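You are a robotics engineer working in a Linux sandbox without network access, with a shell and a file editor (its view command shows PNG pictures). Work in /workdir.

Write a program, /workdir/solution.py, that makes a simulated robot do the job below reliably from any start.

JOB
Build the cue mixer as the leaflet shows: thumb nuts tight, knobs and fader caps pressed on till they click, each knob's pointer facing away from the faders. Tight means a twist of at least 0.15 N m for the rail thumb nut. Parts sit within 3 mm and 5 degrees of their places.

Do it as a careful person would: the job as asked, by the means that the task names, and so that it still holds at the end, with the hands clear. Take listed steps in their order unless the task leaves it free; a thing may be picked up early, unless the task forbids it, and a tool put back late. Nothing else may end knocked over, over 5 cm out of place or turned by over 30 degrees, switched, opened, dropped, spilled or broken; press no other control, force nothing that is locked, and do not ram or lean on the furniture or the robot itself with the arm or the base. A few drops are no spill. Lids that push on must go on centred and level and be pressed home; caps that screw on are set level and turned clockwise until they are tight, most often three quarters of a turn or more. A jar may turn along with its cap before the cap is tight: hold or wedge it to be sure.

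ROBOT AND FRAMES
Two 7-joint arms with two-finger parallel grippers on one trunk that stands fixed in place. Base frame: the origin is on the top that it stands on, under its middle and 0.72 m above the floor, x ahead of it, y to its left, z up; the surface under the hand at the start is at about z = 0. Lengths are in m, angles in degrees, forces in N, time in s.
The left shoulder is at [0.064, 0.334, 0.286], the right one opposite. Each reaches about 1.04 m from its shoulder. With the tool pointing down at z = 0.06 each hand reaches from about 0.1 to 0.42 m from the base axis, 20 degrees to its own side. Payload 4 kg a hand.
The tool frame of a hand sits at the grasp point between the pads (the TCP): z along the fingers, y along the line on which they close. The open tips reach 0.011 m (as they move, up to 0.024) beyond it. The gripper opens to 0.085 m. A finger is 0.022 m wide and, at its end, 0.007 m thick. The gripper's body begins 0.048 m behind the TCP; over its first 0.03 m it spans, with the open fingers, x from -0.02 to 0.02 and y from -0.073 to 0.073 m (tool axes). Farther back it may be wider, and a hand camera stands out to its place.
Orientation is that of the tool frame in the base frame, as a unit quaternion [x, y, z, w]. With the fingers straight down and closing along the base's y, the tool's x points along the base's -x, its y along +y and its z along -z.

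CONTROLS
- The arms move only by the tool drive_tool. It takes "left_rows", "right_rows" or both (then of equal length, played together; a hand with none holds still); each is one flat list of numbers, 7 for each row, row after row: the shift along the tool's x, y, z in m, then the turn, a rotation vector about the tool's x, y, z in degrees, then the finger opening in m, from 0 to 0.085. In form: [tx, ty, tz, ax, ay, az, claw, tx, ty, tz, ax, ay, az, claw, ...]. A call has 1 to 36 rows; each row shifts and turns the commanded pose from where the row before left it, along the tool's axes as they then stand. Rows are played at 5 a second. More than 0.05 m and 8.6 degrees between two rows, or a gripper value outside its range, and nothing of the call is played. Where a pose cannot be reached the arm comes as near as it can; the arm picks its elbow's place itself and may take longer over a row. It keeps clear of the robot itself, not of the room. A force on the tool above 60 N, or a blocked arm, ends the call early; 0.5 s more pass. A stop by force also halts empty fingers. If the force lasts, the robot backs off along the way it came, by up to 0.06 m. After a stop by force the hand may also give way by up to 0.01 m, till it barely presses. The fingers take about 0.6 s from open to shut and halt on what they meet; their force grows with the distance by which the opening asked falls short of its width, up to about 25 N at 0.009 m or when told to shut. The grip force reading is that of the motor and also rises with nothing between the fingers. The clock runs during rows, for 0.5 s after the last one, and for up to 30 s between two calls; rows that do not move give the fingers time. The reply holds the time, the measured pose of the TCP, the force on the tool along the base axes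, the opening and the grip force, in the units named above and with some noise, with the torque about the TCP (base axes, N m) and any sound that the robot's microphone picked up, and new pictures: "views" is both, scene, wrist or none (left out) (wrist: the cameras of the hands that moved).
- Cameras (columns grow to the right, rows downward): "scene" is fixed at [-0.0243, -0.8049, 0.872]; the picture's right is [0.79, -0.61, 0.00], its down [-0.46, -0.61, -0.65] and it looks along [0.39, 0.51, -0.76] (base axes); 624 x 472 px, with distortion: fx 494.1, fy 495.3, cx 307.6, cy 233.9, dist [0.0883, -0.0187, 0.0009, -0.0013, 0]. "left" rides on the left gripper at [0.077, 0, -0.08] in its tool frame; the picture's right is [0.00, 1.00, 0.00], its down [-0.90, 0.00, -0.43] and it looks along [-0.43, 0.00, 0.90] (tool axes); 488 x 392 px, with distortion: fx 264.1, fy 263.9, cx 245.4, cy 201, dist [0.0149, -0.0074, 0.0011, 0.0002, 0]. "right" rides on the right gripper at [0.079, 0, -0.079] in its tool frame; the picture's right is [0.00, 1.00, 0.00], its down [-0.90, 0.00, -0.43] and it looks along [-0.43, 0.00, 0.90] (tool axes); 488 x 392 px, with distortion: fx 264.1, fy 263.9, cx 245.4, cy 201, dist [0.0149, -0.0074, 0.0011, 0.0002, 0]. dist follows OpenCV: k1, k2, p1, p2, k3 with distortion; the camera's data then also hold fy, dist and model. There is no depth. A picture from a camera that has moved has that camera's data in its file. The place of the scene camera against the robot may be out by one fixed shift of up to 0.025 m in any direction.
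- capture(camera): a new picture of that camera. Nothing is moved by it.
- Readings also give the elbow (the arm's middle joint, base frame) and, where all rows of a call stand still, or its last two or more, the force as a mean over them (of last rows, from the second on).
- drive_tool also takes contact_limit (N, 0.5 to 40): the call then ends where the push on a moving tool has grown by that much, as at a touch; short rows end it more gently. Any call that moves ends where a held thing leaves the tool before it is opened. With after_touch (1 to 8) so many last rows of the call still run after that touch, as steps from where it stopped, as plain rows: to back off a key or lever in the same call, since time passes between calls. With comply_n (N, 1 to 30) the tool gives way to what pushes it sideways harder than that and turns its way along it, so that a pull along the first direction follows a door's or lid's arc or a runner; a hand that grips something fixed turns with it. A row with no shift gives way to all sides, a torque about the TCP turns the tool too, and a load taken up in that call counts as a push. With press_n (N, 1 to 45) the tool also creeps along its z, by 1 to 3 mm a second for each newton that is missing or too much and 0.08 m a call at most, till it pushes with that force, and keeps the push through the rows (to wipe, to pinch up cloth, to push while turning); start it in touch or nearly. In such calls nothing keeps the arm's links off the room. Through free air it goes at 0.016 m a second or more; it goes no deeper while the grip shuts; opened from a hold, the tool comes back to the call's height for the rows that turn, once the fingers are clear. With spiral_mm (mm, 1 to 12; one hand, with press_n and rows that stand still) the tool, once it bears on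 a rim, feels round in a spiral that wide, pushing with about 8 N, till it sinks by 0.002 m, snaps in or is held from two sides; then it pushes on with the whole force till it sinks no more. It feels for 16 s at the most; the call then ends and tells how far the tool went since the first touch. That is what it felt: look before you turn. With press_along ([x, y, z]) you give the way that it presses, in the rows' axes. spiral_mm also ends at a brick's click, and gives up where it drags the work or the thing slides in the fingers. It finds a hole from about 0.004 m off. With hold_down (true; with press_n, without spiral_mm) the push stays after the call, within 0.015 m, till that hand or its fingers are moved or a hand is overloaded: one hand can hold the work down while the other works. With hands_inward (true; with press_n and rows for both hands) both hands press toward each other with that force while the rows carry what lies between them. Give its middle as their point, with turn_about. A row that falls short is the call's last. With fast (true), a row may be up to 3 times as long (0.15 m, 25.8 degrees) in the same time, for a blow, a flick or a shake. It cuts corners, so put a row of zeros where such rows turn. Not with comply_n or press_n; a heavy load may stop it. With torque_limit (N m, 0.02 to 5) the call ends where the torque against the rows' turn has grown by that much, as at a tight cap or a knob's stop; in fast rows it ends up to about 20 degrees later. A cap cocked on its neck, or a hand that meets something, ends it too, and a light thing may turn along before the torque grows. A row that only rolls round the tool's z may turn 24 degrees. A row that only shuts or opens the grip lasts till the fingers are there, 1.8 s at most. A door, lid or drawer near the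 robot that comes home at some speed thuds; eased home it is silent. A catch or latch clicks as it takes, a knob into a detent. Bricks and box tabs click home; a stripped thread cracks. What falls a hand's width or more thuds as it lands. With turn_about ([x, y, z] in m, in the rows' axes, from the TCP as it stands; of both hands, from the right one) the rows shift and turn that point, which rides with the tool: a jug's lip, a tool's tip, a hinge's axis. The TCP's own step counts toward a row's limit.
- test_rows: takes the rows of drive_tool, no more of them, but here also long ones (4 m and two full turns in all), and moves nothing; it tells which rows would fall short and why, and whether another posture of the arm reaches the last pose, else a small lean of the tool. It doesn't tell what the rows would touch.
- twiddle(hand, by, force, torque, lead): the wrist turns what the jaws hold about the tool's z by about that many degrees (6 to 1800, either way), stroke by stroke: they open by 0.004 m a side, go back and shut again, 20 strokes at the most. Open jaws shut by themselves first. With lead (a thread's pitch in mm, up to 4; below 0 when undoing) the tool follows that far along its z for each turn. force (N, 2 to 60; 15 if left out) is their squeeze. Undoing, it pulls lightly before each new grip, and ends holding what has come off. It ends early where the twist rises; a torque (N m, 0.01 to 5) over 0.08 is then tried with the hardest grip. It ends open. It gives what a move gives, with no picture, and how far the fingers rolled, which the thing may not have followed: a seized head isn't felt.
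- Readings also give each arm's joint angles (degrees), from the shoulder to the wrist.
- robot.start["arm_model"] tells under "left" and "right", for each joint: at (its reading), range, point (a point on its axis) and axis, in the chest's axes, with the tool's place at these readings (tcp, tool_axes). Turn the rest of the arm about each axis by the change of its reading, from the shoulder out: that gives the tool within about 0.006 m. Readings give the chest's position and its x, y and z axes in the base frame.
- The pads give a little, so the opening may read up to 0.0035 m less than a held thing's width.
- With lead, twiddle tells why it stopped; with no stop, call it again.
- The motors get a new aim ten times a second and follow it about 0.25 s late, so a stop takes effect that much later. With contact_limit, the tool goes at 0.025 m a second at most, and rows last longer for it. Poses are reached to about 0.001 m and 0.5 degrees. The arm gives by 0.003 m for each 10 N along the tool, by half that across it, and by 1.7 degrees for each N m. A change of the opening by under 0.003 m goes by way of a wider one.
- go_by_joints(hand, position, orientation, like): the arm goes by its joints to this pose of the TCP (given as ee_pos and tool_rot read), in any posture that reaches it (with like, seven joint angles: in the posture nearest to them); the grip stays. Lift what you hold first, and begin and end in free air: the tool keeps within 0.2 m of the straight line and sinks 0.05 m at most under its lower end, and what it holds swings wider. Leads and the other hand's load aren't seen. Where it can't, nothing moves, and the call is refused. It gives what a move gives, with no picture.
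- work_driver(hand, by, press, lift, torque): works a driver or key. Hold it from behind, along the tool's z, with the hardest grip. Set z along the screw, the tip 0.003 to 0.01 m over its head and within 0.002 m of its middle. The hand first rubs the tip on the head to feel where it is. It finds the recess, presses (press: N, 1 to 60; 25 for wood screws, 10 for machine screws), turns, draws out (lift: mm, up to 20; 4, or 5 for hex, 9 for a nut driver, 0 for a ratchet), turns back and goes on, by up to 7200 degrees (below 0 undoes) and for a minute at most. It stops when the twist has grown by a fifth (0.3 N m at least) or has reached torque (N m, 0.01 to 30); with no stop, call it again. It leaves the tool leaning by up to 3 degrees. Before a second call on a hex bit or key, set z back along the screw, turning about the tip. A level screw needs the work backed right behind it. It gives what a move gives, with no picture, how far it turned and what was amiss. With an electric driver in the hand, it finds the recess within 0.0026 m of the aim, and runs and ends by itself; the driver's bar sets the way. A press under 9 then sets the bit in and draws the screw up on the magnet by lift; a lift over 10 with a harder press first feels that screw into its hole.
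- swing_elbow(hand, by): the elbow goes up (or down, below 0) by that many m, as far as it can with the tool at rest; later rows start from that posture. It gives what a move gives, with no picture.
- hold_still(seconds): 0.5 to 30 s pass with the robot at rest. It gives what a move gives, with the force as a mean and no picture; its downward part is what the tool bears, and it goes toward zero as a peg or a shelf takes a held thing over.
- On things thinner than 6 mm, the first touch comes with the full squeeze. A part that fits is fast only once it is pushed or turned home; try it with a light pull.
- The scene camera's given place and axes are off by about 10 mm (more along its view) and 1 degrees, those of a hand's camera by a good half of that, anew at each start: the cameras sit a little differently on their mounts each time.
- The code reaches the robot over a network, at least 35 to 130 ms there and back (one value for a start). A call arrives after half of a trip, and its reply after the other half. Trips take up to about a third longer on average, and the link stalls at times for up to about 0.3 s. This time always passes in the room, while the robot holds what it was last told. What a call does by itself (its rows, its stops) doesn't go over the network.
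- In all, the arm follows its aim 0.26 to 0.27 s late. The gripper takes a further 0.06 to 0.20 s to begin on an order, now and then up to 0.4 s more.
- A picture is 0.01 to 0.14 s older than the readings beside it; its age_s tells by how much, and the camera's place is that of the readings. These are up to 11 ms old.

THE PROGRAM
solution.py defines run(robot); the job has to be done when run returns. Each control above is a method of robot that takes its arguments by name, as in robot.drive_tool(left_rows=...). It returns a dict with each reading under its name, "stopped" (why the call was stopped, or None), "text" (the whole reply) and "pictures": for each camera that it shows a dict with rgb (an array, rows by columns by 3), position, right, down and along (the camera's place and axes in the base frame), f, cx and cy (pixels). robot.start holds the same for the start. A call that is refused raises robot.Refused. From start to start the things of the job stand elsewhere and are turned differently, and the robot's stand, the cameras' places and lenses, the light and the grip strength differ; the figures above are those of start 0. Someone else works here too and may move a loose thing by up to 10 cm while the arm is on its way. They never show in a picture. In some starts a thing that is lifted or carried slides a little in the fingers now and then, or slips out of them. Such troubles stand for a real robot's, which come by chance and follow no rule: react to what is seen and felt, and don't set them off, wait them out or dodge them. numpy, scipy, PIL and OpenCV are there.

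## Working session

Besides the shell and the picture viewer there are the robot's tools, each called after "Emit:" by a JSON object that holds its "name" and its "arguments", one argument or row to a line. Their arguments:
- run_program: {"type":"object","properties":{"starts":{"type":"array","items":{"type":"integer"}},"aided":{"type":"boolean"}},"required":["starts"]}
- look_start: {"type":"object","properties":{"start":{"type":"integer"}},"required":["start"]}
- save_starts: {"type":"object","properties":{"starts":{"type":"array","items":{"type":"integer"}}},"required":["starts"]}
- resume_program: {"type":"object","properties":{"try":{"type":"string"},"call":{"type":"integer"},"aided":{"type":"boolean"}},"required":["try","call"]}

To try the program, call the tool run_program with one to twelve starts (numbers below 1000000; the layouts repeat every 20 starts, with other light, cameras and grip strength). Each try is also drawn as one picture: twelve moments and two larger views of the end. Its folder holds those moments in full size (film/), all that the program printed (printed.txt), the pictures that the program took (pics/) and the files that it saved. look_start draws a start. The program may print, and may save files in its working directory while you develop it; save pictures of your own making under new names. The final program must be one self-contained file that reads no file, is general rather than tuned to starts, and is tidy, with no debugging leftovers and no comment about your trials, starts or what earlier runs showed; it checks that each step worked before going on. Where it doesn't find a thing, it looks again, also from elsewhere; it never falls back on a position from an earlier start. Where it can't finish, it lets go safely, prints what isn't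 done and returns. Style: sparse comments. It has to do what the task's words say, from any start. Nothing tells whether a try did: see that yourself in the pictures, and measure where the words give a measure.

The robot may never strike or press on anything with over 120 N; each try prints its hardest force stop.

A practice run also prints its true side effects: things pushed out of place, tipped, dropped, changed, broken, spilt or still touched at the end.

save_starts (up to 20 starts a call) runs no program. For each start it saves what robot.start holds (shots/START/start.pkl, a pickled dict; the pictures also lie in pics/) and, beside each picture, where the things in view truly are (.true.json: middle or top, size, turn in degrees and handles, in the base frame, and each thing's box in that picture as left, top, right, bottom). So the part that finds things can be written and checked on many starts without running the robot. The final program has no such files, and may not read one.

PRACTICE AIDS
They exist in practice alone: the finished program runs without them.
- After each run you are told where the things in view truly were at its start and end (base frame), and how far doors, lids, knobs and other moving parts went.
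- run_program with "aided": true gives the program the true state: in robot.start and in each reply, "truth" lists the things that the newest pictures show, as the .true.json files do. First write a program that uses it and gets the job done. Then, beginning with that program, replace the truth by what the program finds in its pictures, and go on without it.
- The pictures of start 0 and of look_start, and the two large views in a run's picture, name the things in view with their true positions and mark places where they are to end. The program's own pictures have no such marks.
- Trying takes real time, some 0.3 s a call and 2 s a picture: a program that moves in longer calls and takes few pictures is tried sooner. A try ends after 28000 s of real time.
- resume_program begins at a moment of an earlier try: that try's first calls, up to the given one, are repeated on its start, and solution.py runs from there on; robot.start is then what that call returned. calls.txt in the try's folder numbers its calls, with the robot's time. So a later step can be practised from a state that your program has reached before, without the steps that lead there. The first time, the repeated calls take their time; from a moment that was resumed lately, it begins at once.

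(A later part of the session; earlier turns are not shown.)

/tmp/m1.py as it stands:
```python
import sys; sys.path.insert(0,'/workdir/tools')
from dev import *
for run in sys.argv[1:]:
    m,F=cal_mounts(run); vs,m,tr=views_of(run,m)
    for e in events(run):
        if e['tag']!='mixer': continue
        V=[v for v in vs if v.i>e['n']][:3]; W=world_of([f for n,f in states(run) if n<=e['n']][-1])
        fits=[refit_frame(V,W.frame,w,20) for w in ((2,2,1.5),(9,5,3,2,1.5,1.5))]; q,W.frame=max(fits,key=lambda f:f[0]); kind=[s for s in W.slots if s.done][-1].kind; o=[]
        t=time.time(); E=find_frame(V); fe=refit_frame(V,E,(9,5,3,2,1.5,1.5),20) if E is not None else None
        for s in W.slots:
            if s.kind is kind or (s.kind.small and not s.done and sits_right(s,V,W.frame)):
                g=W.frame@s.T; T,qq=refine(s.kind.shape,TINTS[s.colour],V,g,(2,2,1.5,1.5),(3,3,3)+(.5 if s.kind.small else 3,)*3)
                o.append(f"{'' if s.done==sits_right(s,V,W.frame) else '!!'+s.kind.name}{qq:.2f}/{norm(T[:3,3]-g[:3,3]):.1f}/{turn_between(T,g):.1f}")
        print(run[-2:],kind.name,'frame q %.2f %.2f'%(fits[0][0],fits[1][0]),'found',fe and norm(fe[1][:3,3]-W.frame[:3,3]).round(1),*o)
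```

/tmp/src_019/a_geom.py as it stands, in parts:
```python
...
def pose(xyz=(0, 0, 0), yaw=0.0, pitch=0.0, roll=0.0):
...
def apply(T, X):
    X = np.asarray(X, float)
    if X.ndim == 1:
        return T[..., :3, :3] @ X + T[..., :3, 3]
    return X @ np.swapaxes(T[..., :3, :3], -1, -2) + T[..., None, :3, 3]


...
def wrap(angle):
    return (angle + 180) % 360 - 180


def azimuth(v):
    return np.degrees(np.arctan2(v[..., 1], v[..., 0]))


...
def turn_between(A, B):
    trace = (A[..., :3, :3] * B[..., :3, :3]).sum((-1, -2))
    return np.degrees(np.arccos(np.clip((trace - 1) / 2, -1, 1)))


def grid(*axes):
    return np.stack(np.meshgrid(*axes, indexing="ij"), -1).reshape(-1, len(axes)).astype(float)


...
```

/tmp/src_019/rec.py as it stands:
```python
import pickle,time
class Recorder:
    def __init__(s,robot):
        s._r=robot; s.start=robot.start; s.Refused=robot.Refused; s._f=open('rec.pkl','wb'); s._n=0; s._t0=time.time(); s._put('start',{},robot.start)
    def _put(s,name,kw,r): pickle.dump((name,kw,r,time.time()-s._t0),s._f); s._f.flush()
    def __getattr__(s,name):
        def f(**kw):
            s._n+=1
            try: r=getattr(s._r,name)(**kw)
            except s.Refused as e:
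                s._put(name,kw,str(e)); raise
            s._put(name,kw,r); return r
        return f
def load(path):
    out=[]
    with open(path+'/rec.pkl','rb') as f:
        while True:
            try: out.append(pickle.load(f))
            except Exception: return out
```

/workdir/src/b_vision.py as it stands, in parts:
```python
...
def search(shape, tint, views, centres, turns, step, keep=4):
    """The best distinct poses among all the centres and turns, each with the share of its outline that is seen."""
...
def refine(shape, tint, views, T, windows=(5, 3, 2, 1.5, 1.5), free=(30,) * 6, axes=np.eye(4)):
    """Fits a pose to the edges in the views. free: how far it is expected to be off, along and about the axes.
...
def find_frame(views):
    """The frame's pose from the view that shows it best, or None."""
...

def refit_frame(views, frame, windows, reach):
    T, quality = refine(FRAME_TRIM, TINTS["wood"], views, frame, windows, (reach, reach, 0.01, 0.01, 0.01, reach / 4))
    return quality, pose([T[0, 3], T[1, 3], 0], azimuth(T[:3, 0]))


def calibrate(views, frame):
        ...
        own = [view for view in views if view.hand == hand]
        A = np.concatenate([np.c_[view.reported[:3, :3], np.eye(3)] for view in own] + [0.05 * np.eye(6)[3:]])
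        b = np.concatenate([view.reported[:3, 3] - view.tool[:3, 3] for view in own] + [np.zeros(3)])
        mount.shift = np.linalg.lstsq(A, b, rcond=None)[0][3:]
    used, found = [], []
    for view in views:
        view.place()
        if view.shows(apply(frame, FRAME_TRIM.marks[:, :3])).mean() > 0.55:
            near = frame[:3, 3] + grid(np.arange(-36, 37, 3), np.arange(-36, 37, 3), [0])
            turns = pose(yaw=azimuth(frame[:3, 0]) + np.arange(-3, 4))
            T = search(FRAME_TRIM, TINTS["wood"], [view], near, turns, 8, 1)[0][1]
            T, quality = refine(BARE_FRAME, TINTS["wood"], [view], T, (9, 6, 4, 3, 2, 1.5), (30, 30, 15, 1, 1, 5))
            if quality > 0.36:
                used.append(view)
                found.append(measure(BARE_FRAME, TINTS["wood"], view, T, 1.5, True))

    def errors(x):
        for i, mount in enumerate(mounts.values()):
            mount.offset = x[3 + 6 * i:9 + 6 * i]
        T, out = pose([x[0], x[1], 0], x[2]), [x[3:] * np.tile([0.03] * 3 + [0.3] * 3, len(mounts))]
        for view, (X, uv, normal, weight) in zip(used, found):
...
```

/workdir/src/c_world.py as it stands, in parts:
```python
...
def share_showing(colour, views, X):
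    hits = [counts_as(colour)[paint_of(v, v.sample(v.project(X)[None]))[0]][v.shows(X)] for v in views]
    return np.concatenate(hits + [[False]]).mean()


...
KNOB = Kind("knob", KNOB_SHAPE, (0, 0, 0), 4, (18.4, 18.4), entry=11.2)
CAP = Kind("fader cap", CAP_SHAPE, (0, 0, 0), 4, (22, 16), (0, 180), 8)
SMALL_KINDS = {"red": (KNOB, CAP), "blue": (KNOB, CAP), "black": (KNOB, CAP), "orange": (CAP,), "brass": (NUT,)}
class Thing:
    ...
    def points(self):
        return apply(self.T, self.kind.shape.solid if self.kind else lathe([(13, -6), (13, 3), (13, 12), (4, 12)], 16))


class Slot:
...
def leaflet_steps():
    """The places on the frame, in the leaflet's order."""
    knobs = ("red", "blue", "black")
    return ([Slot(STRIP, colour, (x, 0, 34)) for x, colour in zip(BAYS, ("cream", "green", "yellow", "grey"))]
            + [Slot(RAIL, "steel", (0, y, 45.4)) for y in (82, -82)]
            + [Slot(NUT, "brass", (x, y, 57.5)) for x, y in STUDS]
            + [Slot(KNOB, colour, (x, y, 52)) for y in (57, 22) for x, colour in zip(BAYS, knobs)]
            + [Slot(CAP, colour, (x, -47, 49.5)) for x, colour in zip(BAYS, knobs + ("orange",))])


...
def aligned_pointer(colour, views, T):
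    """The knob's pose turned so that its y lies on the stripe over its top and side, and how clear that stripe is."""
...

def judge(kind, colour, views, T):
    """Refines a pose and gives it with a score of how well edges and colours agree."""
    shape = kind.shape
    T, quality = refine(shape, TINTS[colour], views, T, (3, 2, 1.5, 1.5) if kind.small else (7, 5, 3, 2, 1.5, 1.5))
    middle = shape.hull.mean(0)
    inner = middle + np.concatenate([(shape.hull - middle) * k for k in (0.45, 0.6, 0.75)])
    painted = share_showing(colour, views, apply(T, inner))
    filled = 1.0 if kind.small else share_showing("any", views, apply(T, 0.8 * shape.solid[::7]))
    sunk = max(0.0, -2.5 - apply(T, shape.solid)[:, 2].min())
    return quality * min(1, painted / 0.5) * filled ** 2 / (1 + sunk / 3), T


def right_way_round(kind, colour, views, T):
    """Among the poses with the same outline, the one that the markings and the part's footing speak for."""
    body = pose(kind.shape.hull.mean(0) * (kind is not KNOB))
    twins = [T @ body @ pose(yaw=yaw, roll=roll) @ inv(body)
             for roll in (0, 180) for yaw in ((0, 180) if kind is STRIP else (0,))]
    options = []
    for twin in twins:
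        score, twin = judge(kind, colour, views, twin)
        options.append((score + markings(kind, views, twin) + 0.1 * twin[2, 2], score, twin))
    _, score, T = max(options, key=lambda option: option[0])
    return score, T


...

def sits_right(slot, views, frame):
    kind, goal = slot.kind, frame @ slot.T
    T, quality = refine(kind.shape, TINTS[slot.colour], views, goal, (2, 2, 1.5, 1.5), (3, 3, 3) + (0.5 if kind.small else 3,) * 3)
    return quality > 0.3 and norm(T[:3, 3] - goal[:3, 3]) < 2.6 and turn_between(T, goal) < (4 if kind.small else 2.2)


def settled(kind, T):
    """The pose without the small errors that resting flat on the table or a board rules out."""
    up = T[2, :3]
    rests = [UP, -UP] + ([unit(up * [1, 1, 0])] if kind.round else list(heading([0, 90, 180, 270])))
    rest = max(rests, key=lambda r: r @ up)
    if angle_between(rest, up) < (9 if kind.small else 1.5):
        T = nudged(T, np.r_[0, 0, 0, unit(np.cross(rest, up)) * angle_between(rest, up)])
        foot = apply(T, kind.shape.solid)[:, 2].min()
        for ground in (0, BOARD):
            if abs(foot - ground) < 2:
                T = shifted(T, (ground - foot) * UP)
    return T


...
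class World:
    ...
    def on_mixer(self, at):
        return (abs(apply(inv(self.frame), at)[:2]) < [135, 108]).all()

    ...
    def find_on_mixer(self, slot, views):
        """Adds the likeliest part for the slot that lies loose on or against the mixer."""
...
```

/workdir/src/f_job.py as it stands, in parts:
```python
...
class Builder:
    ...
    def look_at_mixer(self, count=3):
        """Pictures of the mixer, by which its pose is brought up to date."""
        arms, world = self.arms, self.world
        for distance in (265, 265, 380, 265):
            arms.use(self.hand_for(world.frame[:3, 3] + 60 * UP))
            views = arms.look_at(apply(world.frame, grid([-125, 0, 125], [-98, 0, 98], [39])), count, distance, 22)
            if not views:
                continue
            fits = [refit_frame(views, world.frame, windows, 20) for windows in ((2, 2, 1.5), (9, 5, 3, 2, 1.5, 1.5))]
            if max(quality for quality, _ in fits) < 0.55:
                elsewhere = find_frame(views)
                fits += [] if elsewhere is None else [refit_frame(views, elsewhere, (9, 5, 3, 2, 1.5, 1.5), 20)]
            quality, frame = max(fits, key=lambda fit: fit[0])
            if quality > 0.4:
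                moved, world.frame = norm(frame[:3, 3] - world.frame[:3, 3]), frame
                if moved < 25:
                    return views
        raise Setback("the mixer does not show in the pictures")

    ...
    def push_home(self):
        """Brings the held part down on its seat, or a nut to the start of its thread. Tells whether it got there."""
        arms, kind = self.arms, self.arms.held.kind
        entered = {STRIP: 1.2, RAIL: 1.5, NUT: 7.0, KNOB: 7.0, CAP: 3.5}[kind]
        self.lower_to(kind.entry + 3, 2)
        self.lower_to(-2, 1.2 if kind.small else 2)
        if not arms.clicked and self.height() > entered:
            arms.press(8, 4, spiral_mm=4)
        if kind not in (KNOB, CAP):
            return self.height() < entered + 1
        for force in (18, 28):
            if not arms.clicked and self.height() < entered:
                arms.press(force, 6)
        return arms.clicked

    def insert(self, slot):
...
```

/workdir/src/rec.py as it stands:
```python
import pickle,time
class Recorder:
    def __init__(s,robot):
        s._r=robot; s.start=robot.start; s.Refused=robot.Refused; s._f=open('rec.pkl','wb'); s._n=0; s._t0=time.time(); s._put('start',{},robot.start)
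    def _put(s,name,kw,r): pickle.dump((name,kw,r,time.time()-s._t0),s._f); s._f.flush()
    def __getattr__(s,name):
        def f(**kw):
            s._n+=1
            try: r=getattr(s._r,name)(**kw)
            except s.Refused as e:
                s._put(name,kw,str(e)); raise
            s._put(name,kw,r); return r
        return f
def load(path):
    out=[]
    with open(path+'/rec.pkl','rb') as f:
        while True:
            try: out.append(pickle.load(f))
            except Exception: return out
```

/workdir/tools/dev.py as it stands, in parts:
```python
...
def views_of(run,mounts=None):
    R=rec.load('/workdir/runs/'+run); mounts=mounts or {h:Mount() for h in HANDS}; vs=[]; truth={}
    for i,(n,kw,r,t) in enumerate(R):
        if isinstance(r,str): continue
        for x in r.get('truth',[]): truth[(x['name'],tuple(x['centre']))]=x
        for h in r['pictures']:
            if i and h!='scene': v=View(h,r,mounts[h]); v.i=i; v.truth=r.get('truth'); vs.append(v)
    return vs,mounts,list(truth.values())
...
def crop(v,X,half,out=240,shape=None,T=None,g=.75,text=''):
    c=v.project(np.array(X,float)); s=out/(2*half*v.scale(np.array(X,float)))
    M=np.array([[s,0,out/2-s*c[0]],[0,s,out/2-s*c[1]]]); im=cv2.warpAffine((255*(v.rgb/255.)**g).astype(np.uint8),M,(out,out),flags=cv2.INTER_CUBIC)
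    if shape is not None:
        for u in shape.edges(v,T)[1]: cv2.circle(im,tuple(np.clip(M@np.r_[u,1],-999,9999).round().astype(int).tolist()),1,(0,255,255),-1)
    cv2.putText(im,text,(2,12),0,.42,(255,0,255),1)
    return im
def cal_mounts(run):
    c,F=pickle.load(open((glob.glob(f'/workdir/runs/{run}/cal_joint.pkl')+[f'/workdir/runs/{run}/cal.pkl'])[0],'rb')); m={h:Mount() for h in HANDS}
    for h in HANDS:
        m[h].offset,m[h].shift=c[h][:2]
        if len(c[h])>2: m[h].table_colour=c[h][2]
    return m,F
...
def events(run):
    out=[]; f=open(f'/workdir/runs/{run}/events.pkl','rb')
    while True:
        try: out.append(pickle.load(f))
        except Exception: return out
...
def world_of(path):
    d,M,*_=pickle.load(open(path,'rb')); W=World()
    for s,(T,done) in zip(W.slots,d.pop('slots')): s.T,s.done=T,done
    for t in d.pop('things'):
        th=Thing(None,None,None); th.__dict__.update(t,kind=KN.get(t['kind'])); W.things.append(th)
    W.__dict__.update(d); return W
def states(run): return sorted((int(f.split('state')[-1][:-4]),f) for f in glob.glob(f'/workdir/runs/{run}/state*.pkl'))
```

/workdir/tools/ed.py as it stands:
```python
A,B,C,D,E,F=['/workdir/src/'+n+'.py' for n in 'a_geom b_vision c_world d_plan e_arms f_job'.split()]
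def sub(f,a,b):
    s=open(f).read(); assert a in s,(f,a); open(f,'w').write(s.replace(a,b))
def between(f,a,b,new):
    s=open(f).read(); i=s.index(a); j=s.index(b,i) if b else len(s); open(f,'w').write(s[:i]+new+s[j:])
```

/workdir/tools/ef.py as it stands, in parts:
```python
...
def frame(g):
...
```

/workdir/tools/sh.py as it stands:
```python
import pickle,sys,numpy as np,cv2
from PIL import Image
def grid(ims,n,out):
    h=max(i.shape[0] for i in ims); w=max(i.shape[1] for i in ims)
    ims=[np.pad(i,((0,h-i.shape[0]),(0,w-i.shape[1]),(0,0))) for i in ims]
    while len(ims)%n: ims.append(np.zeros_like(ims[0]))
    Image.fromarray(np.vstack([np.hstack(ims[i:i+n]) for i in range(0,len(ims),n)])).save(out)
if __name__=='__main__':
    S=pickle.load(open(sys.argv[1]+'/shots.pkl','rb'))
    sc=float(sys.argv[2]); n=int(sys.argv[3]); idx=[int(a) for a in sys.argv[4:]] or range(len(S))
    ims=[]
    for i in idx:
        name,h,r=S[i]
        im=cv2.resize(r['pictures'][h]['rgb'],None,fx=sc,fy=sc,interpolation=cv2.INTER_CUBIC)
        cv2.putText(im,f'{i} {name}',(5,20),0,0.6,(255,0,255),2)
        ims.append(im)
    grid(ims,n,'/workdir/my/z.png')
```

```bash
cd /workdir && ls runs/019_start41 | head -60 | tr '\n' ' '; cat > /tmp/m0.py <<'EOF'
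import sys; sys.path.insert(0,'/workdir/tools')
from dev import *
for run in ['019_start41','019_start43']:
    m,F=cal_mounts(run); vs,m,tr=views_of(run,m)
    W=world_of(states(run)[-1][1])
    seen={}
    for v in vs[-3:]:
        for x in v.truth or []: seen[(x['name'],tuple(x['centre']))]=x
    for x in seen.values(): print(run,x['name'],apply(inv(W.frame),np.array(x['centre'])*1000).round(1),x.get('size'),x['yaw'],x['tilt'])
EOF
python3 /tmp/m0.py; python3 /tmp/m1.py 019_start41 019_start42 019_start43 019_start44
```

```text
cal.pkl calls.txt events.pkl film film.png insp.pkl log.txt pics printed.txt rec.pkl solution.py state129.pkl state147.pkl state172.pkl state228.pkl state270.pkl state399.pkl state453.pkl state507.pkl state530.pkl state554.pkl state56.pkl state571.pkl state589.pkl state608.pkl state632.pkl state657.pkl state73.pkl state760.pkl state778.pkl state798.pkl state91.pkl 019_start41 mixer frame [-0.5  0.6 30. ] [0.256, 0.204, 0.059] -42.0 0
019_start41 vocal strip [-66.3   0.3  34. ] [0.043, 0.18, 0.044] -42.0 0
019_start41 guitar strip [-23.1   0.3  34. ] [0.043, 0.18, 0.044] -43.0 0
019_start41 drum strip [22.2  0.9 34. ] [0.043, 0.18, 0.044] -42.0 0
019_start41 master strip [65.4  0.9 34. ] [0.043, 0.18, 0.044] -42.0 0
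019_start41 clamp rail [-0. 82. 45.] [0.228, 0.016, 0.009] -43.0 0
019_start41 clamp rail [ -1.  -82.2  45. ] [0.228, 0.016, 0.009] -42.0 0
019_start41 rail thumb nut [-104.3  -81.4   57. ] [0.022, 0.022, 0.015] 75.0 0
019_start41 rail thumb nut [-104.8   82.9   57. ] [0.022, 0.022, 0.015] 165.0 0
019_start41 rail thumb nut [103.4  82.6  57. ] [0.022, 0.022, 0.015] 12.0 0
019_start41 rail thumb nut [103.8 -81.6  57. ] [0.022, 0.022, 0.015] -104.0 0
019_start41 vocal knob [-66.6  23.   52. ] [0.018, 0.018, 0.018] -40.0 0
019_start41 guitar knob [-22.8  22.2  52. ] [0.018, 0.018, 0.018] -41.0 0
019_start41 drum knob [21.5 58.3 52. ] [0.018, 0.018, 0.018] -40.0 0
019_start41 vocal knob [-66.3  58.3  52. ] [0.018, 0.018, 0.018] -45.0 0
019_start41 guitar knob [-22.5  57.6  52. ] [0.018, 0.018, 0.018] -45.0 0
019_start43 mixer frame [-0.1 -0.4 30. ] [0.256, 0.204, 0.059] -5.0 0
019_start43 vocal strip [-65.4  -0.2  34. ] [0.043, 0.18, 0.044] -5.0 0
019_start43 guitar strip [-22.2  -0.4  34. ] [0.043, 0.18, 0.044] -5.0 0
019_start43 drum strip [22.  -0.5 34. ] [0.043, 0.18, 0.044] -5.0 0
019_start43 master strip [66.1  0.4 34. ] [0.043, 0.18, 0.044] -5.0 0
019_start43 clamp rail [-0.3 81.8 45. ] [0.228, 0.016, 0.009] -5.0 0
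019_start43 clamp rail [  0.1 -82.7  45. ] [0.228, 0.016, 0.009] -5.0 0
019_start43 rail thumb nut [104.4 -81.6  57. ] [0.022, 0.022, 0.015] 108.0 0
019_start43 rail thumb nut [-104.4  -81.9   57. ] [0.022, 0.022, 0.015] -13.0 0
019_start43 rail thumb nut [104.1  82.   57. ] [0.022, 0.022, 0.015] 0.0 0
019_start43 rail thumb nut [-103.7   81.8   57. ] [0.022, 0.022, 0.015] -1.0 0
019_start43 vocal knob [-66.3  21.8  52. ] [0.018, 0.018, 0.018] -5.0 0
019_start43 guitar knob [-22.1  21.7  52. ] [0.018, 0.018, 0.018] -3.0 0
019_start43 drum knob [22.1 21.6 52. ] [0.018, 0.018, 0.018] -21.0 0
019_start43 vocal knob [-65.4  57.1  52. ] [0.018, 0.018, 0.018] -6.0 0
019_start43 guitar knob [-22.2  56.8  52. ] [0.018, 0.018, 0.018] -6.0 0
41 strip frame q 0.80 0.80 found 0.0 0.94/1.3/0.2 !!strip0.58/1.6/3.1 0.89/1.2/1.7 !!strip0.85/1.9/7.5
41 rail frame q 0.69 0.69 found 0.0 !!rail0.88/0.9/2.6 !!rail0.83/1.1/2.3
41 thumb nut frame q 0.67 0.66 found 0.0 0.71/0.3/0.1 0.78/0.9/0.3 0.54/0.6/0.1 0.73/0.3/0.1
41 knob frame q 0.73 0.74 found 0.0 0.87/1.1/0.2 0.78/1.4/0.2 0.79/1.4/0.1 0.83/1.0/0.2 0.82/1.3/0.2 0.83/1.4/0.1
41 fader cap frame q 0.67 0.67 found 16.7 0.89/1.0/0.2 0.86/0.9/0.4 0.85/1.0/0.0 0.91/1.1/0.2
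42 strip frame q 0.93 0.93 found 0.0 0.96/0.6/0.4 !!strip0.72/0.5/4.5 0.84/0.6/0.2 !!strip0.78/0.7/3.2
42 rail frame q 0.84 0.84 found 0.0 !!rail0.87/1.0/3.1 !!rail0.90/0.9/4.4
42 thumb nut frame q 0.68 0.67 found 15.8 0.63/0.4/0.0 0.74/0.3/0.2 0.73/0.4/0.1 0.55/0.2/0.1
42 knob frame q 0.84 0.84 found 11.3 0.88/0.6/0.2 0.79/0.8/0.1 0.18/4.4/0.0 0.88/0.7/0.0 0.85/0.7/0.0 0.13/4.2/0.0
42 fader cap frame q 0.82 0.82 found 0.0 0.88/1.6/0.0 0.13/2.9/0.0 0.92/1.5/0.1 0.88/1.6/0.1
43 strip frame q 0.85 0.85 found 0.0 0.97/0.2/0.8 !!strip0.78/0.8/8.9 0.90/0.9/1.1 !!strip0.91/1.5/4.4
43 rail frame q 0.82 0.81 found 0.0 0.91/0.5/1.9 0.88/0.5/0.2
43 thumb nut frame q 0.80 0.80 found 0.0 0.79/0.7/0.0 0.64/0.6/0.2 0.81/0.8/0.1 0.69/0.6/0.1
43 knob frame q 0.81 0.82 found 0.0 0.93/0.3/0.1 0.85/0.7/0.1 0.91/0.4/0.1 0.93/0.2/0.0 0.87/0.8/0.1 0.93/0.5/0.1
43 fader cap frame q 0.69 0.65 found 1.5 0.92/1.5/0.2 0.90/1.5/0.1 0.96/1.9/0.2 0.91/2.0/0.3
44 strip frame q 0.85 0.85 found 0.0 0.97/0.9/0.4 !!strip0.71/1.4/5.2 0.91/0.7/1.7 !!strip0.92/0.8/3.4
44 rail frame q 0.74 0.73 found 0.1 0.85/0.6/0.6 0.88/1.0/1.5
```

```bash
cd /workdir && cat > /tmp/m0.py <<'EOF'
import sys; sys.path.insert(0,'/workdir/tools')
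from dev import *
for run in ['019_start41','019_start42','019_start43']:
    m,F=cal_mounts(run); vs,m,tr=views_of(run,m)
    W=world_of(states(run)[-1][1])
    for x in tr:
        if 'cap' in x['name'] and W.on_mixer(np.array(x['centre'])*1000): print(run,x['name'],apply(inv(W.frame),np.array(x['centre'])*1000).round(1),x.get('size'),x['yaw'],x['tilt'])
    V=vs[-3:]; q,F=refit_frame(V,W.frame,(2,2,1.5),20)
    for s in W.slots[-10:]:
        g=F@s.T; T,qq=refine(s.kind.shape,TINTS[s.colour],V,g,(2,2,1.5,1.5),(3,3,3,.5,.5,3)); print(s,(inv(g)@T)[:3,3],azimuth((inv(g)@T)[:3,0]).round(1),round(qq,2), (lambda r:(wrap(azimuth(r[0][:3,0])-azimuth(F[:3,0])).round(1),r[1].round(2)))(aligned_pointer(s.colour,V,T)) if s.kind is KNOB else '')
EOF
python3 /tmp/m0.py
```

```text
red knob at (-66, 57) [0.15 0.77 0.58] 0.1 0.82 (np.float64(-2.9), np.float32(0.57))
blue knob at (-22, 57) [-0.11  0.1   0.59] 0.2 0.77 (np.float64(-3.9), np.float32(0.54))
black knob at (22, 57) [-0.05  0.92  0.78] -0.3 0.84 (np.float64(1.8), np.float32(0.57))
red knob at (-66, 22) [-0.01  0.82  0.74] -0.5 0.79 (np.float64(0.2), np.float32(0.57))
blue knob at (-22, 22) [-0.18  0.05  0.98] 0.2 0.83 (np.float64(1.1), np.float32(0.55))
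black knob at (22, 22) [0.01 0.9  0.58] 0.3 0.84 (np.float64(0.7), np.float32(0.58))
red fader cap at (-66, -47) [ 0.1   0.69 -0.69] -0.2 0.89 
blue fader cap at (-22, -47) [-0.57 -0.08 -0.62] 0.5 0.86 
black fader cap at (22, -47) [ 0.04  0.78 -0.56] -0.1 0.85 
orange fader cap at (66, -47) [ 0.61  0.58 -0.79] 0.6 0.91 
red knob at (-66, 57) [-0.05 -0.32  0.3 ] 0.2 0.83 (np.float64(-0.8), np.float32(0.56))
blue knob at (-22, 57) [ 0.47  0.53 -0.24] -0.1 0.78 (np.float64(0.1), np.float32(0.57))
black knob at (22, 57) [0.56 2.9  0.02] 0.0 0.15 (np.float64(137.6), np.float32(0.05))
red knob at (-66, 22) [ 0.15 -0.37  0.37] -0.1 0.84 (np.float64(0.1), np.float32(0.56))
blue knob at (-22, 22) [0.46 0.53 0.2 ] 0.1 0.82 (np.float64(-0.6), np.float32(0.58))
black knob at (22, 22) [0.06 2.31 1.47] 0.1 0.15 (np.float64(139.1), np.float32(0.07))
red fader cap at (-66, -47) [ 0.32 -0.57 -1.43] 0.0 0.88 
blue fader cap at (-22, -47) [-2.99  0.12  0.14] -0.2 0.13 
black fader cap at (22, -47) [ 0.01 -0.57 -1.38] -0.4 0.92 
orange fader cap at (66, -47) [ 0.62  0.29 -1.47] 0.3 0.88 
red knob at (-66, 57) [ 0.3  -0.01  0.17] -0.6 0.85 (np.float64(-0.4), np.float32(0.67))
blue knob at (-22, 57) [-0.66  0.26 -0.6 ] -0.2 0.82 (np.float64(-3.7), np.float32(0.64))
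black knob at (22, 57) [ 0.37 -0.48 -0.14] 0.2 0.91 (np.float64(2.7), np.float32(0.72))
red knob at (-66, 22) [ 0.15 -0.11 -0.06] -0.3 0.88 (np.float64(-1.1), np.float32(0.71))
blue knob at (-22, 22) [-0.57  0.03 -0.5 ] 0.0 0.83 (np.float64(0.1), np.float32(0.71))
black knob at (22, 22) [ 0.36 -0.57 -0.28] -0.3 0.93 (np.float64(-15.5), np.float32(0.72))
red fader cap at (-66, -47) [-0.14 -0.36 -1.48] -0.5 0.92 
blue fader cap at (-22, -47) [-0.42 -0.1  -1.39] 0.3 0.9 
black fader cap at (22, -47) [ 0.37 -0.82 -1.7 ] 0.2 0.96 
orange fader cap at (66, -47) [ 0.59 -0.13 -1.87] 0.1 0.91 
```

```bash
cd /workdir && cat > /tmp/e.py <<'EOF'
exec(open('tools/ed.py').read())
between(C,'def sits_right','def settled','''def sits_right(slot, views, frame):
    shape, goal = slot.kind.shape, frame @ slot.T
    T, quality = refine(shape, TINTS[slot.colour], views, goal, (2, 2, 1.5, 1.5), (3, 3, 3, 0.3, 0.3, 0.3))
    if slot.kind is KNOB:
        T = aligned_pointer(slot.colour, views, T)[0]
    return quality > 0.3 and norm(apply(T - goal, shape.hull), axis=1).max() < 3 and turn_between(T, goal) < 5.5


''')
sub(C,'(x, -47, 49.5)','(x, -47, 48.1)')
sub(C,'(22, 16), (0, 180), 8)','(22, 16), (0, 180), 9.4)')
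sub(F,'CAP: 3.5}','CAP: 4.9}')
EOF
python3 /tmp/e.py; cat > /tmp/m1.py <<'EOF'
import sys; sys.path.insert(0,'/workdir/tools')
from dev import *
for run in sys.argv[1:]:
    m,F=cal_mounts(run); vs,m,tr=views_of(run,m)
    for e in events(run):
        if e['tag']!='mixer': continue
        V=[v for v in vs if v.i>e['n']][:3]; W=world_of([f for n,f in states(run) if n<=e['n']][-1])
        fits=[refit_frame(V,W.frame,w,20) for w in ((2,2,1.5),(9,5,3,2,1.5,1.5))]; q,W.frame=max(fits,key=lambda f:f[0]); kind=[s for s in W.slots if s.done][-1].kind; o=[]
        t=time.time(); E=find_frame(V); fe=refit_frame(V,E,(9,5,3,2,1.5,1.5),20) if E is not None else None
        for s in W.slots:
            if s.kind is kind or (not s.done and sits_right(s,V,W.frame)):
                g=W.frame@s.T; T,qq=refine(s.kind.shape,TINTS[s.colour],V,g,(2,2,1.5,1.5),(3,3,3,.3,.3,.3))
                o.append(f"{'' if s.done==sits_right(s,V,W.frame) else '!!'+s.kind.name}{qq:.2f}/{norm(apply(T-g,s.kind.shape.hull),axis=1).max():.1f}/{turn_between(T,g):.1f}")
        print(run[-2:],kind.name,'frame q %.2f %.2f'%(fits[0][0],fits[1][0]),'found',fe and ((inv(W.frame)@E)[:2,3].round(0),turn_between(E,W.frame).round().item(),round(fe[0],2),norm(fe[1][:3,3]-W.frame[:3,3]).round(1).item()),*o)
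EOF
python3 /tmp/m1.py 019_start41 019_start42 019_start43 019_start44
```

```text
41 strip frame q 0.80 0.80 found (array([-13.,  -6.]), 2.0, 0.8, 0.0) 0.94/1.4/0.1 0.55/2.9/1.0 0.88/1.2/0.3 0.90/1.5/0.4
41 rail frame q 0.69 0.69 found (array([ 2., 10.]), 2.0, 0.69, 0.0) 0.86/1.2/0.3 0.81/1.1/0.2
41 thumb nut frame q 0.67 0.66 found (array([ 3., 10.]), 2.0, 0.67, 0.0) 0.71/0.3/0.0 0.78/0.9/0.1 0.54/0.6/0.0 0.72/0.3/0.0
41 knob frame q 0.73 0.74 found (array([-14.,   2.]), 2.0, 0.74, 0.0) 0.87/1.1/0.1 0.79/1.4/0.1 0.79/1.4/0.0 0.83/1.0/0.1 0.82/1.3/0.1 0.83/1.4/0.0
41 fader cap frame q 0.67 0.67 found (array([-3., 15.]), 2.0, 0.56, 16.7) 0.89/1.0/0.1 0.85/0.9/0.2 0.85/1.0/0.0 0.91/1.1/0.1
42 strip frame q 0.93 0.93 found (array([ 3., -8.]), 0.0, 0.93, 0.0) 0.96/0.7/0.2 0.80/1.8/0.5 0.84/0.8/0.1 0.76/0.7/0.2 !!rail0.42/3.0/0.1
42 rail frame q 0.84 0.84 found (array([ 2., -1.]), 0.0, 0.84, 0.0) 0.85/1.2/0.4 0.88/1.1/0.2
42 thumb nut frame q 0.68 0.67 found (array([-8., 14.]), 0.0, 0.57, 15.8) 0.62/0.4/0.0 0.74/0.3/0.1 0.73/0.4/0.0 0.55/0.2/0.0
42 knob frame q 0.84 0.84 found (array([ -3., -15.]), 4.0, 0.59, 11.3) 0.88/0.7/0.1 0.79/0.8/0.1 0.18/4.3/0.0 0.88/0.8/0.0 0.85/0.7/0.0 0.13/4.2/0.0
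42 fader cap frame q 0.82 0.82 found (array([16., -0.]), 1.0, 0.82, 0.0) 0.88/1.6/0.0 0.13/2.9/0.0 0.91/1.5/0.1 0.88/1.6/0.1
43 strip frame q 0.85 0.85 found (array([  8., -11.]), 2.0, 0.85, 0.0) 0.97/0.4/0.4 0.88/1.1/0.2 0.88/1.0/0.3 0.84/1.0/0.4 !!rail0.30/1.1/0.2
43 rail frame q 0.82 0.81 found (array([-13.,   5.]), 1.0, 0.81, 0.0) 0.90/1.0/0.4 0.88/0.6/0.1
43 thumb nut frame q 0.80 0.80 found (array([-13.,   3.]), 1.0, 0.8, 0.0) 0.79/0.7/0.0 0.63/0.7/0.1 0.81/0.8/0.0 0.70/0.6/0.1
43 knob frame q 0.81 0.82 found (array([-13.,   4.]), 1.0, 0.82, 0.0) 0.93/0.3/0.0 0.84/0.7/0.0 0.91/0.4/0.0 0.93/0.2/0.0 0.87/0.8/0.0 !!knob0.93/0.5/0.0
43 fader cap frame q 0.69 0.65 found (array([  9., -11.]), 1.0, 0.65, 1.5) 0.92/1.5/0.1 0.90/1.5/0.0 0.96/1.9/0.1 0.91/2.0/0.1
44 strip frame q 0.85 0.85 found (array([-9., -4.]), 1.0, 0.85, 0.0) 0.97/1.2/0.2 0.70/1.5/0.8 0.89/0.8/0.6 0.82/0.9/1.0
44 rail frame q 0.74 0.73 found (array([-11.,   2.]), 1.0, 0.73, 0.1) 0.85/0.8/0.1 0.87/1.1/0.2
```

```bash
cd /workdir && cat > /tmp/e.py <<'EOF'
exec(open('tools/ed.py').read())
sub(B,'''def refit_frame(views''','''def frame_near(views, frame, step):
    centres = frame[:3, 3] + grid(np.arange(-36, 37, 3), np.arange(-36, 37, 3), [0])
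    turns = pose(yaw=azimuth(frame[:3, 0]) + np.arange(-4, 5))
    return search(FRAME_TRIM, TINTS["wood"], views, centres, turns, step, 1)[0][1]


def refit_frame(views''')
between(B,'''            near = frame[:3, 3] + grid(np.arange(-36''','''            if quality > 0.36''','''            T, quality = refine(BARE_FRAME, TINTS["wood"], [view], frame_near([view], frame, 8), (9, 6, 4, 3, 2, 1.5),
                                (30, 30, 15, 1, 1, 5))
''')
between(F,'''            fits = [refit_frame(views, world.frame, windows''','''            if quality > 0.4:''','''            guesses = [frame_near(views, T, 3) for T in (world.frame, find_frame(views)) if T is not None]
            fits = [refit_frame(views, T, (5, 3, 2, 1.5, 1.5), 20) for T in guesses]
            quality, frame = max([refit_frame(views, world.frame, (2, 2, 1.5), 20)] + fits, key=lambda fit: fit[0])
''')
sub(F,"            if quality > 0.4:\n                moved","            if quality > 0.45:\n                moved")
between(C,'def judge(','def right_way_round','''def colour_match(shape, colour, views, T):
    middle = shape.hull.mean(0)
    inner = middle + np.concatenate([(shape.hull - middle) * k for k in (0.45, 0.6, 0.75)])
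    return min(1.0, share_showing(colour, views, apply(T, inner)) / 0.5)


def judge(kind, colour, views, T):
    """Refines a pose and gives it with a score of how well edges and colours agree."""
    shape = kind.shape
    T, quality = refine(shape, TINTS[colour], views, T, (3, 2, 1.5, 1.5) if kind.small else (7, 5, 3, 2, 1.5, 1.5))
    filled = 1.0 if kind.small else share_showing("any", views, apply(T, 0.8 * shape.solid[::7]))
    sunk = max(0.0, -2.5 - apply(T, shape.solid)[:, 2].min())
    return quality * colour_match(shape, colour, views, T) * filled ** 2 / (1 + sunk / 3), T


''')
sub(C,'''    return quality > 0.3 and norm(apply(T - goal, shape.hull), axis=1).max() < 3 and turn_between(T, goal) < 5.5''',
'''    off = norm(apply(T - goal, shape.hull), axis=1).max()
    return (quality * colour_match(shape, slot.colour, views, T) > 0.27 and turn_between(T, goal) < 5.5
            and off < (3 if slot.kind.small else 4))''')
EOF
python3 /tmp/e.py; cat > /tmp/m1.py <<'EOF'
import sys; sys.path.insert(0,'/workdir/tools')
from dev import *
for run in sys.argv[1:]:
    m,F=cal_mounts(run); vs,m,tr=views_of(run,m)
    for e in events(run):
        if e['tag']!='mixer': continue
        V=[v for v in vs if v.i>e['n']][:3]; W=world_of([f for n,f in states(run) if n<=e['n']][-1])
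        q,W.frame=refit_frame(V,W.frame,(2,2,1.5),20); kind=[s for s in W.slots if s.done][-1].kind; o=[]
        t=time.time(); E=find_frame(V); fe=refit_frame(V,frame_near(V,E,3),(5,3,2,1.5,1.5),20) if E is not None else None; t=time.time()-t
        for s in W.slots:
            if s.kind is kind or (not s.done and sits_right(s,V,W.frame)):
                g=W.frame@s.T; T,qq=refine(s.kind.shape,TINTS[s.colour],V,g,(2,2,1.5,1.5),(3,3,3,.3,.3,.3))
                o.append(f"{'' if s.done==sits_right(s,V,W.frame) else '!!'+s.kind.name}{qq:.2f}/{colour_match(s.kind.shape,s.colour,V,T):.2f}")
        print(run[-2:],kind.name,'frame q %.2f %.1fs'%(q,t),'found',fe and (round(fe[0],2),norm(fe[1][:3,3]-W.frame[:3,3]).round(1).item()),*o)
EOF
python3 /tmp/m1.py 019_start41 019_start42 019_start43 019_start44
```

```text
41 strip frame q 0.80 0.6s found (0.8, 0.0) 0.94/1.00 0.54/1.00 0.88/1.00 0.90/1.00
41 rail frame q 0.69 0.6s found (0.69, 0.0) 0.86/1.00 0.81/1.00
41 thumb nut frame q 0.67 0.5s found (0.67, 0.0) 0.71/1.00 0.78/1.00 0.54/1.00 0.72/1.00
41 knob frame q 0.73 0.5s found (0.74, 0.0) 0.87/1.00 0.79/1.00 0.79/1.00 0.83/1.00 0.82/1.00 0.83/1.00
41 fader cap frame q 0.67 0.5s found (0.67, 0.0) 0.89/1.00 0.85/1.00 0.85/1.00 0.91/1.00
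42 strip frame q 0.93 0.5s found (0.93, 0.0) 0.96/1.00 0.80/1.00 0.84/1.00 0.75/1.00 !!rail0.42/0.93
42 rail frame q 0.84 0.5s found (0.84, 0.0) 0.85/1.00 0.88/1.00
42 thumb nut frame q 0.68 0.5s found (0.67, 0.2) 0.62/1.00 0.74/1.00 0.73/1.00 0.55/1.00
42 knob frame q 0.84 0.5s found (0.84, 0.0) 0.88/1.00 0.79/1.00 0.19/0.00 0.88/1.00 0.85/1.00 0.13/0.00
42 fader cap frame q 0.82 0.5s found (0.82, 0.0) 0.88/1.00 0.13/0.00 0.91/1.00 0.88/1.00
43 strip frame q 0.85 0.4s found (0.85, 0.0) 0.97/1.00 0.88/1.00 0.88/1.00 0.84/1.00 !!rail0.30/0.93
43 rail frame q 0.82 0.6s found (0.81, 0.0) 0.90/1.00 0.88/1.00
43 thumb nut frame q 0.80 0.5s found (0.8, 0.0) 0.79/1.00 0.63/1.00 0.81/1.00 0.70/1.00
43 knob frame q 0.81 0.5s found (0.82, 0.0) 0.93/1.00 0.84/1.00 0.91/1.00 0.93/1.00 0.87/1.00 !!knob0.93/1.00
43 fader cap frame q 0.69 0.5s found (0.65, 1.5) 0.92/1.00 0.90/1.00 0.96/1.00 0.91/1.00
44 strip frame q 0.85 0.5s found (0.85, 0.0) 0.97/1.00 0.70/1.00 0.89/1.00 0.82/1.00
44 rail frame q 0.74 0.6s found (0.73, 0.0) 0.85/1.00 0.87/1.00
```

```bash
cd /workdir && cat > /tmp/e.py <<'EOF'
exec(open('tools/ed.py').read())
between(C,'    off = norm(apply(T - goal','def settled','''    there = quality * colour_match(shape, slot.colour, views, T) > (0.52 if slot.kind is RAIL else 0.27)
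    off = norm(apply(T - goal, shape.hull), axis=1).max()
    return there and off < (3 if slot.kind.small else 4) and turn_between(T, goal) < 5.5


''')
between(F,'''            guesses = [frame_near''','''            if quality > 0.45:''','''            quality, frame = refit_frame(views, world.frame, (2, 2, 1.5), 20)
            for guess in (world.frame, find_frame(views)):
                if guess is not None:
                    fit = refit_frame(views, frame_near(views, guess, 3), (5, 3, 2, 1.5, 1.5), 20)
                    if fit[0] > quality + 0.04:
                        quality, frame = fit
''')
EOF
python3 /tmp/e.py; cat > /tmp/m2.py <<'EOF'
import sys; sys.path.insert(0,'/workdir/tools')
from dev import *
for run in sys.argv[1:]:
    m,F=cal_mounts(run); vs,m,tr=views_of(run,m)
    for e in events(run):
        if e['tag']!='mixer': continue
        V=[v for v in vs if v.i>e['n']][:3]; W=world_of([f for n,f in states(run) if n<=e['n']][-1])
        q,W.frame=refit_frame(V,W.frame,(2,2,1.5),20); kind=[s for s in W.slots if s.done][-1].kind; o=[]
        S=[s for s in W.slots if s.kind is kind and s.done]; nxt=[s for s in W.slots if not s.done]
        for s in S[:1]+S[-1:]+nxt[:1]+nxt[2:3]:
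            was=s.done; s.done=False; W.things=[]; W.not_found=[]; t=time.time(); fake=Slot(s.kind,s.colour,(66,40,52)); W.find_on_mixer(fake,V); s.done=was
            o.append(f"{s.colour[:3]}-{s.kind.name[-4:]}{'+' if was else '-'}:"+(f"{norm(apply(inv(W.frame),W.things[0].middle)-s.T[:3,3]):.1f}@{apply(inv(W.frame),W.things[0].middle).round().astype(int)}" if W.things else 'none')+f' {time.time()-t:.0f}s')
        print(run[-2:],*o,sep=' | ',flush=True)
EOF
(python3 /tmp/m2.py 019_start41 019_start44 > /tmp/o1 2>&1 &  python3 /tmp/m2.py 019_start42 019_start43 > /tmp/o2 2>&1; wait; cat /tmp/o1 /tmp/o2)
```

```text
41 | cre-trip+:1.3@[-66   1  35] 8s | gre-trip+:1.4@[67  1 35] 8s | ste-rail-:none 9s | bra- nut-:178.8@[ 34 -30  41] 4s
41 | ste-rail+:0.9@[ 0 83 46] 8s | ste-rail+:1.1@[ -1 -82  46] 7s | bra- nut-:200.2@[ 33 -63  42] 4s | bra- nut-:161.9@[ 33 -63  42] 4s
41 | bra- nut+:0.3@[-104   82   58] 4s | bra- nut+:0.4@[104 -82  58] 3s | red-knob-:133.2@[67 56 41] 2s | bla-knob-:169.1@[-96 -64  49] 2s
41 | red-knob+:1.2@[-66  58  53] 2s | bla-knob+:1.5@[22 23 53] 2s | red- cap-:167.8@[66 57 44] 6s | bla- cap-:120.5@[66 65 50] 6s
41 | red- cap+:1.0@[-66 -46  49] 5s | ora- cap+:1.1@[ 67 -46  49] 5s
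44 | cre-trip+:1.0@[-67   0  35] 8s | gre-trip+:0.9@[66  0 33] 9s | ste-rail-:163.3@[  0 -81  39] 11s | bra- nut-:178.3@[ 34 -30  40] 5s
44 | ste-rail+:0.6@[ 0 82 45] 8s | ste-rail+:1.0@[ -1 -82  45] 7s | bra- nut-:116.6@[11 64 51] 3s | bra- nut-:95.0@[11 64 51] 3s
42 | cre-trip+:0.6@[-66   0  34] 7s | gre-trip+:1.2@[66  0 35] 7s | ste-rail-:163.3@[  0 -81  39] 8s | bra- nut-:136.9@[32 83 40] 4s
42 | ste-rail+:1.0@[ 1 82 45] 7s | ste-rail+:0.9@[  1 -82  46] 7s | bra- nut-:139.9@[34 65 41] 4s | bra- nut-:73.8@[34 65 41] 4s
42 | bra- nut+:0.2@[-104   82   58] 4s | bra- nut+:13.2@[107 -91  48] 4s | red-knob-:134.3@[68 56 41] 2s | bla-knob-:171.0@[-97 -65  48] 2s
42 | red-knob+:0.6@[-66  57  52] 2s | blu-knob+:0.8@[-22  21  52] 2s | bla-knob-:67.5@[ 23 -10  49] 2s | red- cap-:168.7@[66 57 40] 6s
42 | red- cap+:1.6@[-66 -47  48] 5s | ora- cap+:1.7@[ 67 -47  48] 5s | bla-knob-:128.7@[ 60 -66  51] 3s | blu- cap-:none 5s
43 | cre-trip+:0.2@[-66   0  34] 8s | gre-trip+:0.6@[67  0 34] 10s | ste-rail-:163.5@[  0 -81  39] 10s | bra- nut-:165.6@[ 10 -37  41] 5s
43 | ste-rail+:0.5@[ 0 82 46] 7s | ste-rail+:0.5@[  1 -82  45] 6s | bra- nut-:185.9@[ 11 -64  45] 3s | bra- nut-:173.7@[ 11 -64  45] 3s
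43 | bra- nut+:0.6@[-104   82   57] 3s | bra- nut+:0.6@[104 -82  57] 3s | red-knob-:131.5@[65 56 42] 2s | bla-knob-:69.4@[ 21 -12  54] 2s
43 | red-knob+:0.3@[-66  57  52] 2s | bla-knob+:0.5@[22 22 52] 2s | red- cap-:none 4s | bla- cap-:165.6@[-99  66  45] 4s
43 | red- cap+:1.5@[-66 -47  48] 3s | ora- cap+:2.0@[ 67 -47  48] 3s
```

```bash
cd /workdir && cat > /tmp/m2.py <<'EOF'
import sys; sys.path.insert(0,'/workdir/tools')
import dev
from dev import *
rc=dev.recognise; LOGS=[]
def spy(*a,**k):
    r=rc(*a,**k); LOGS.append(r); return r
dev.recognise=spy
for run in sys.argv[1:]:
    m,F=cal_mounts(run); vs,m,tr=views_of(run,m)
    for e in events(run):
        if e['tag']!='mixer': continue
        V=[v for v in vs if v.i>e['n']][:3]; W=world_of([f for n,f in states(run) if n<=e['n']][-1])
        q,W.frame=refit_frame(V,W.frame,(2,2,1.5),20); kind=[s for s in W.slots if s.done][-1].kind; o=[]
        S=[s for s in W.slots if s.kind is kind and s.done]; nxt=[s for s in W.slots if not s.done]
        for s in S[-1:]+nxt[:1]+[s for s in nxt[1:4] if s.kind is nxt[0].kind and s.colour!=nxt[0].colour]:
            was=s.done; s.done=False; W.things=[]; W.not_found=[]; t=time.time(); fake=Slot(s.kind,s.colour,(66,40,52)); LOGS.clear(); W.find_on_mixer(fake,V); s.done=was
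            r=[r for r in LOGS if W.things and r[2] is W.things[0].T]
            o.append(f"{s.colour[:3]}-{s.kind.name[-4:]}{'+' if was else '-'}:"+(f"{r[0][0]:.2f}@{apply(inv(W.frame),W.things[0].middle).round().astype(int)} foot {W.things[0].points()[:,2].min():.0f}" if W.things else 'none'))
        print(run[-2:],*o,sep=' | ',flush=True)
EOF
(python3 /tmp/m2.py 019_start41 019_start44 > /tmp/o1 2>&1 &  python3 /tmp/m2.py 019_start42 019_start43 > /tmp/o2 2>&1; wait; cat /tmp/o1 /tmp/o2); grep -n mixer runs/019_start42/log.txt | head; python3 - <<'EOF'
import sys; sys.path.insert(0,'/workdir/tools')
from dev import *
run='019_start42'; m,F=cal_mounts(run); vs,m,tr=views_of(run,m); e=[e for e in events(run) if e['tag']=='mixer'][2]
V=[v for v in vs if v.i>e['n']][:3]
mont([crop(v,apply(e['frame'],40*UP),170,520) for v in V],3,'/workdir/my/z.png')
EOF
```

```text
41 | gre-trip+:0.72@[67  1 35] foot 13 | ste-rail-:none
41 | ste-rail+:0.74@[ -1 -82  46] foot 41 | bra- nut-:0.49@[ 33 -63  42] foot 31
41 | bra- nut+:0.73@[104 -82  58] foot 50 | red-knob-:0.40@[67 56 41] foot 30 | blu-knob-:none | bla-knob-:0.48@[-96 -64  49] foot 40
41 | bla-knob+:0.83@[22 23 53] foot 44 | red- cap-:0.55@[66 57 44] foot 30 | blu- cap-:none | bla- cap-:0.53@[66 65 50] foot 41 | ora- cap-:none
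41 | ora- cap+:0.91@[ 67 -46  49] foot 42
44 | gre-trip+:0.76@[66  0 33] foot 10 | ste-rail-:0.43@[  0 -81  39] foot 32
44 | ste-rail+:0.78@[ -1 -82  45] foot 40 | bra- nut-:0.57@[11 64 51] foot 40
42 | gre-trip+:0.73@[66  0 35] foot 12 | ste-rail-:0.46@[  0 -81  39] foot 33
42 | ste-rail+:0.87@[  1 -82  46] foot 40 | bra- nut-:0.45@[34 65 41] foot 31
42 | bra- nut+:0.49@[107 -91  48] foot 41 | red-knob-:0.65@[68 56 41] foot 32 | blu-knob-:none | bla-knob-:0.43@[-97 -65  48] foot 39
42 | blu-knob+:0.83@[-22  21  52] foot 43 | bla-knob-:0.40@[ 23 -10  49] foot 40
42 | ora- cap+:0.89@[ 67 -47  48] foot 41 | bla-knob-:0.49@[ 60 -66  51] foot 42
43 | gre-trip+:0.70@[67  0 34] foot 12 | ste-rail-:0.43@[  0 -81  39] foot 33
43 | ste-rail+:0.83@[  1 -82  45] foot 41 | bra- nut-:0.57@[ 11 -64  45] foot 34
43 | bra- nut+:0.70@[104 -82  57] foot 49 | red-knob-:0.55@[65 56 42] foot 31 | blu-knob-:none | bla-knob-:0.54@[ 21 -12  54] foot 45
43 | bla-knob+:0.94@[22 22 52] foot 43 | red- cap-:none | blu- cap-:none | bla- cap-:0.49@[-99  66  45] foot 37 | ora- cap-:none
43 | ora- cap+:0.92@[ 67 -47  48] foot 41
39:[232] mixer [ 309.79 -336.84] -0.35
46:[277] mixer [ 309.75 -336.96] -0.36
66:[736] mixer [ 309.39 -337.54] -0.48
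261:[1864] mixer [ 309.41 -337.35] -0.47
320:[2121] mixer [ 309.37 -337.38] -0.5
```

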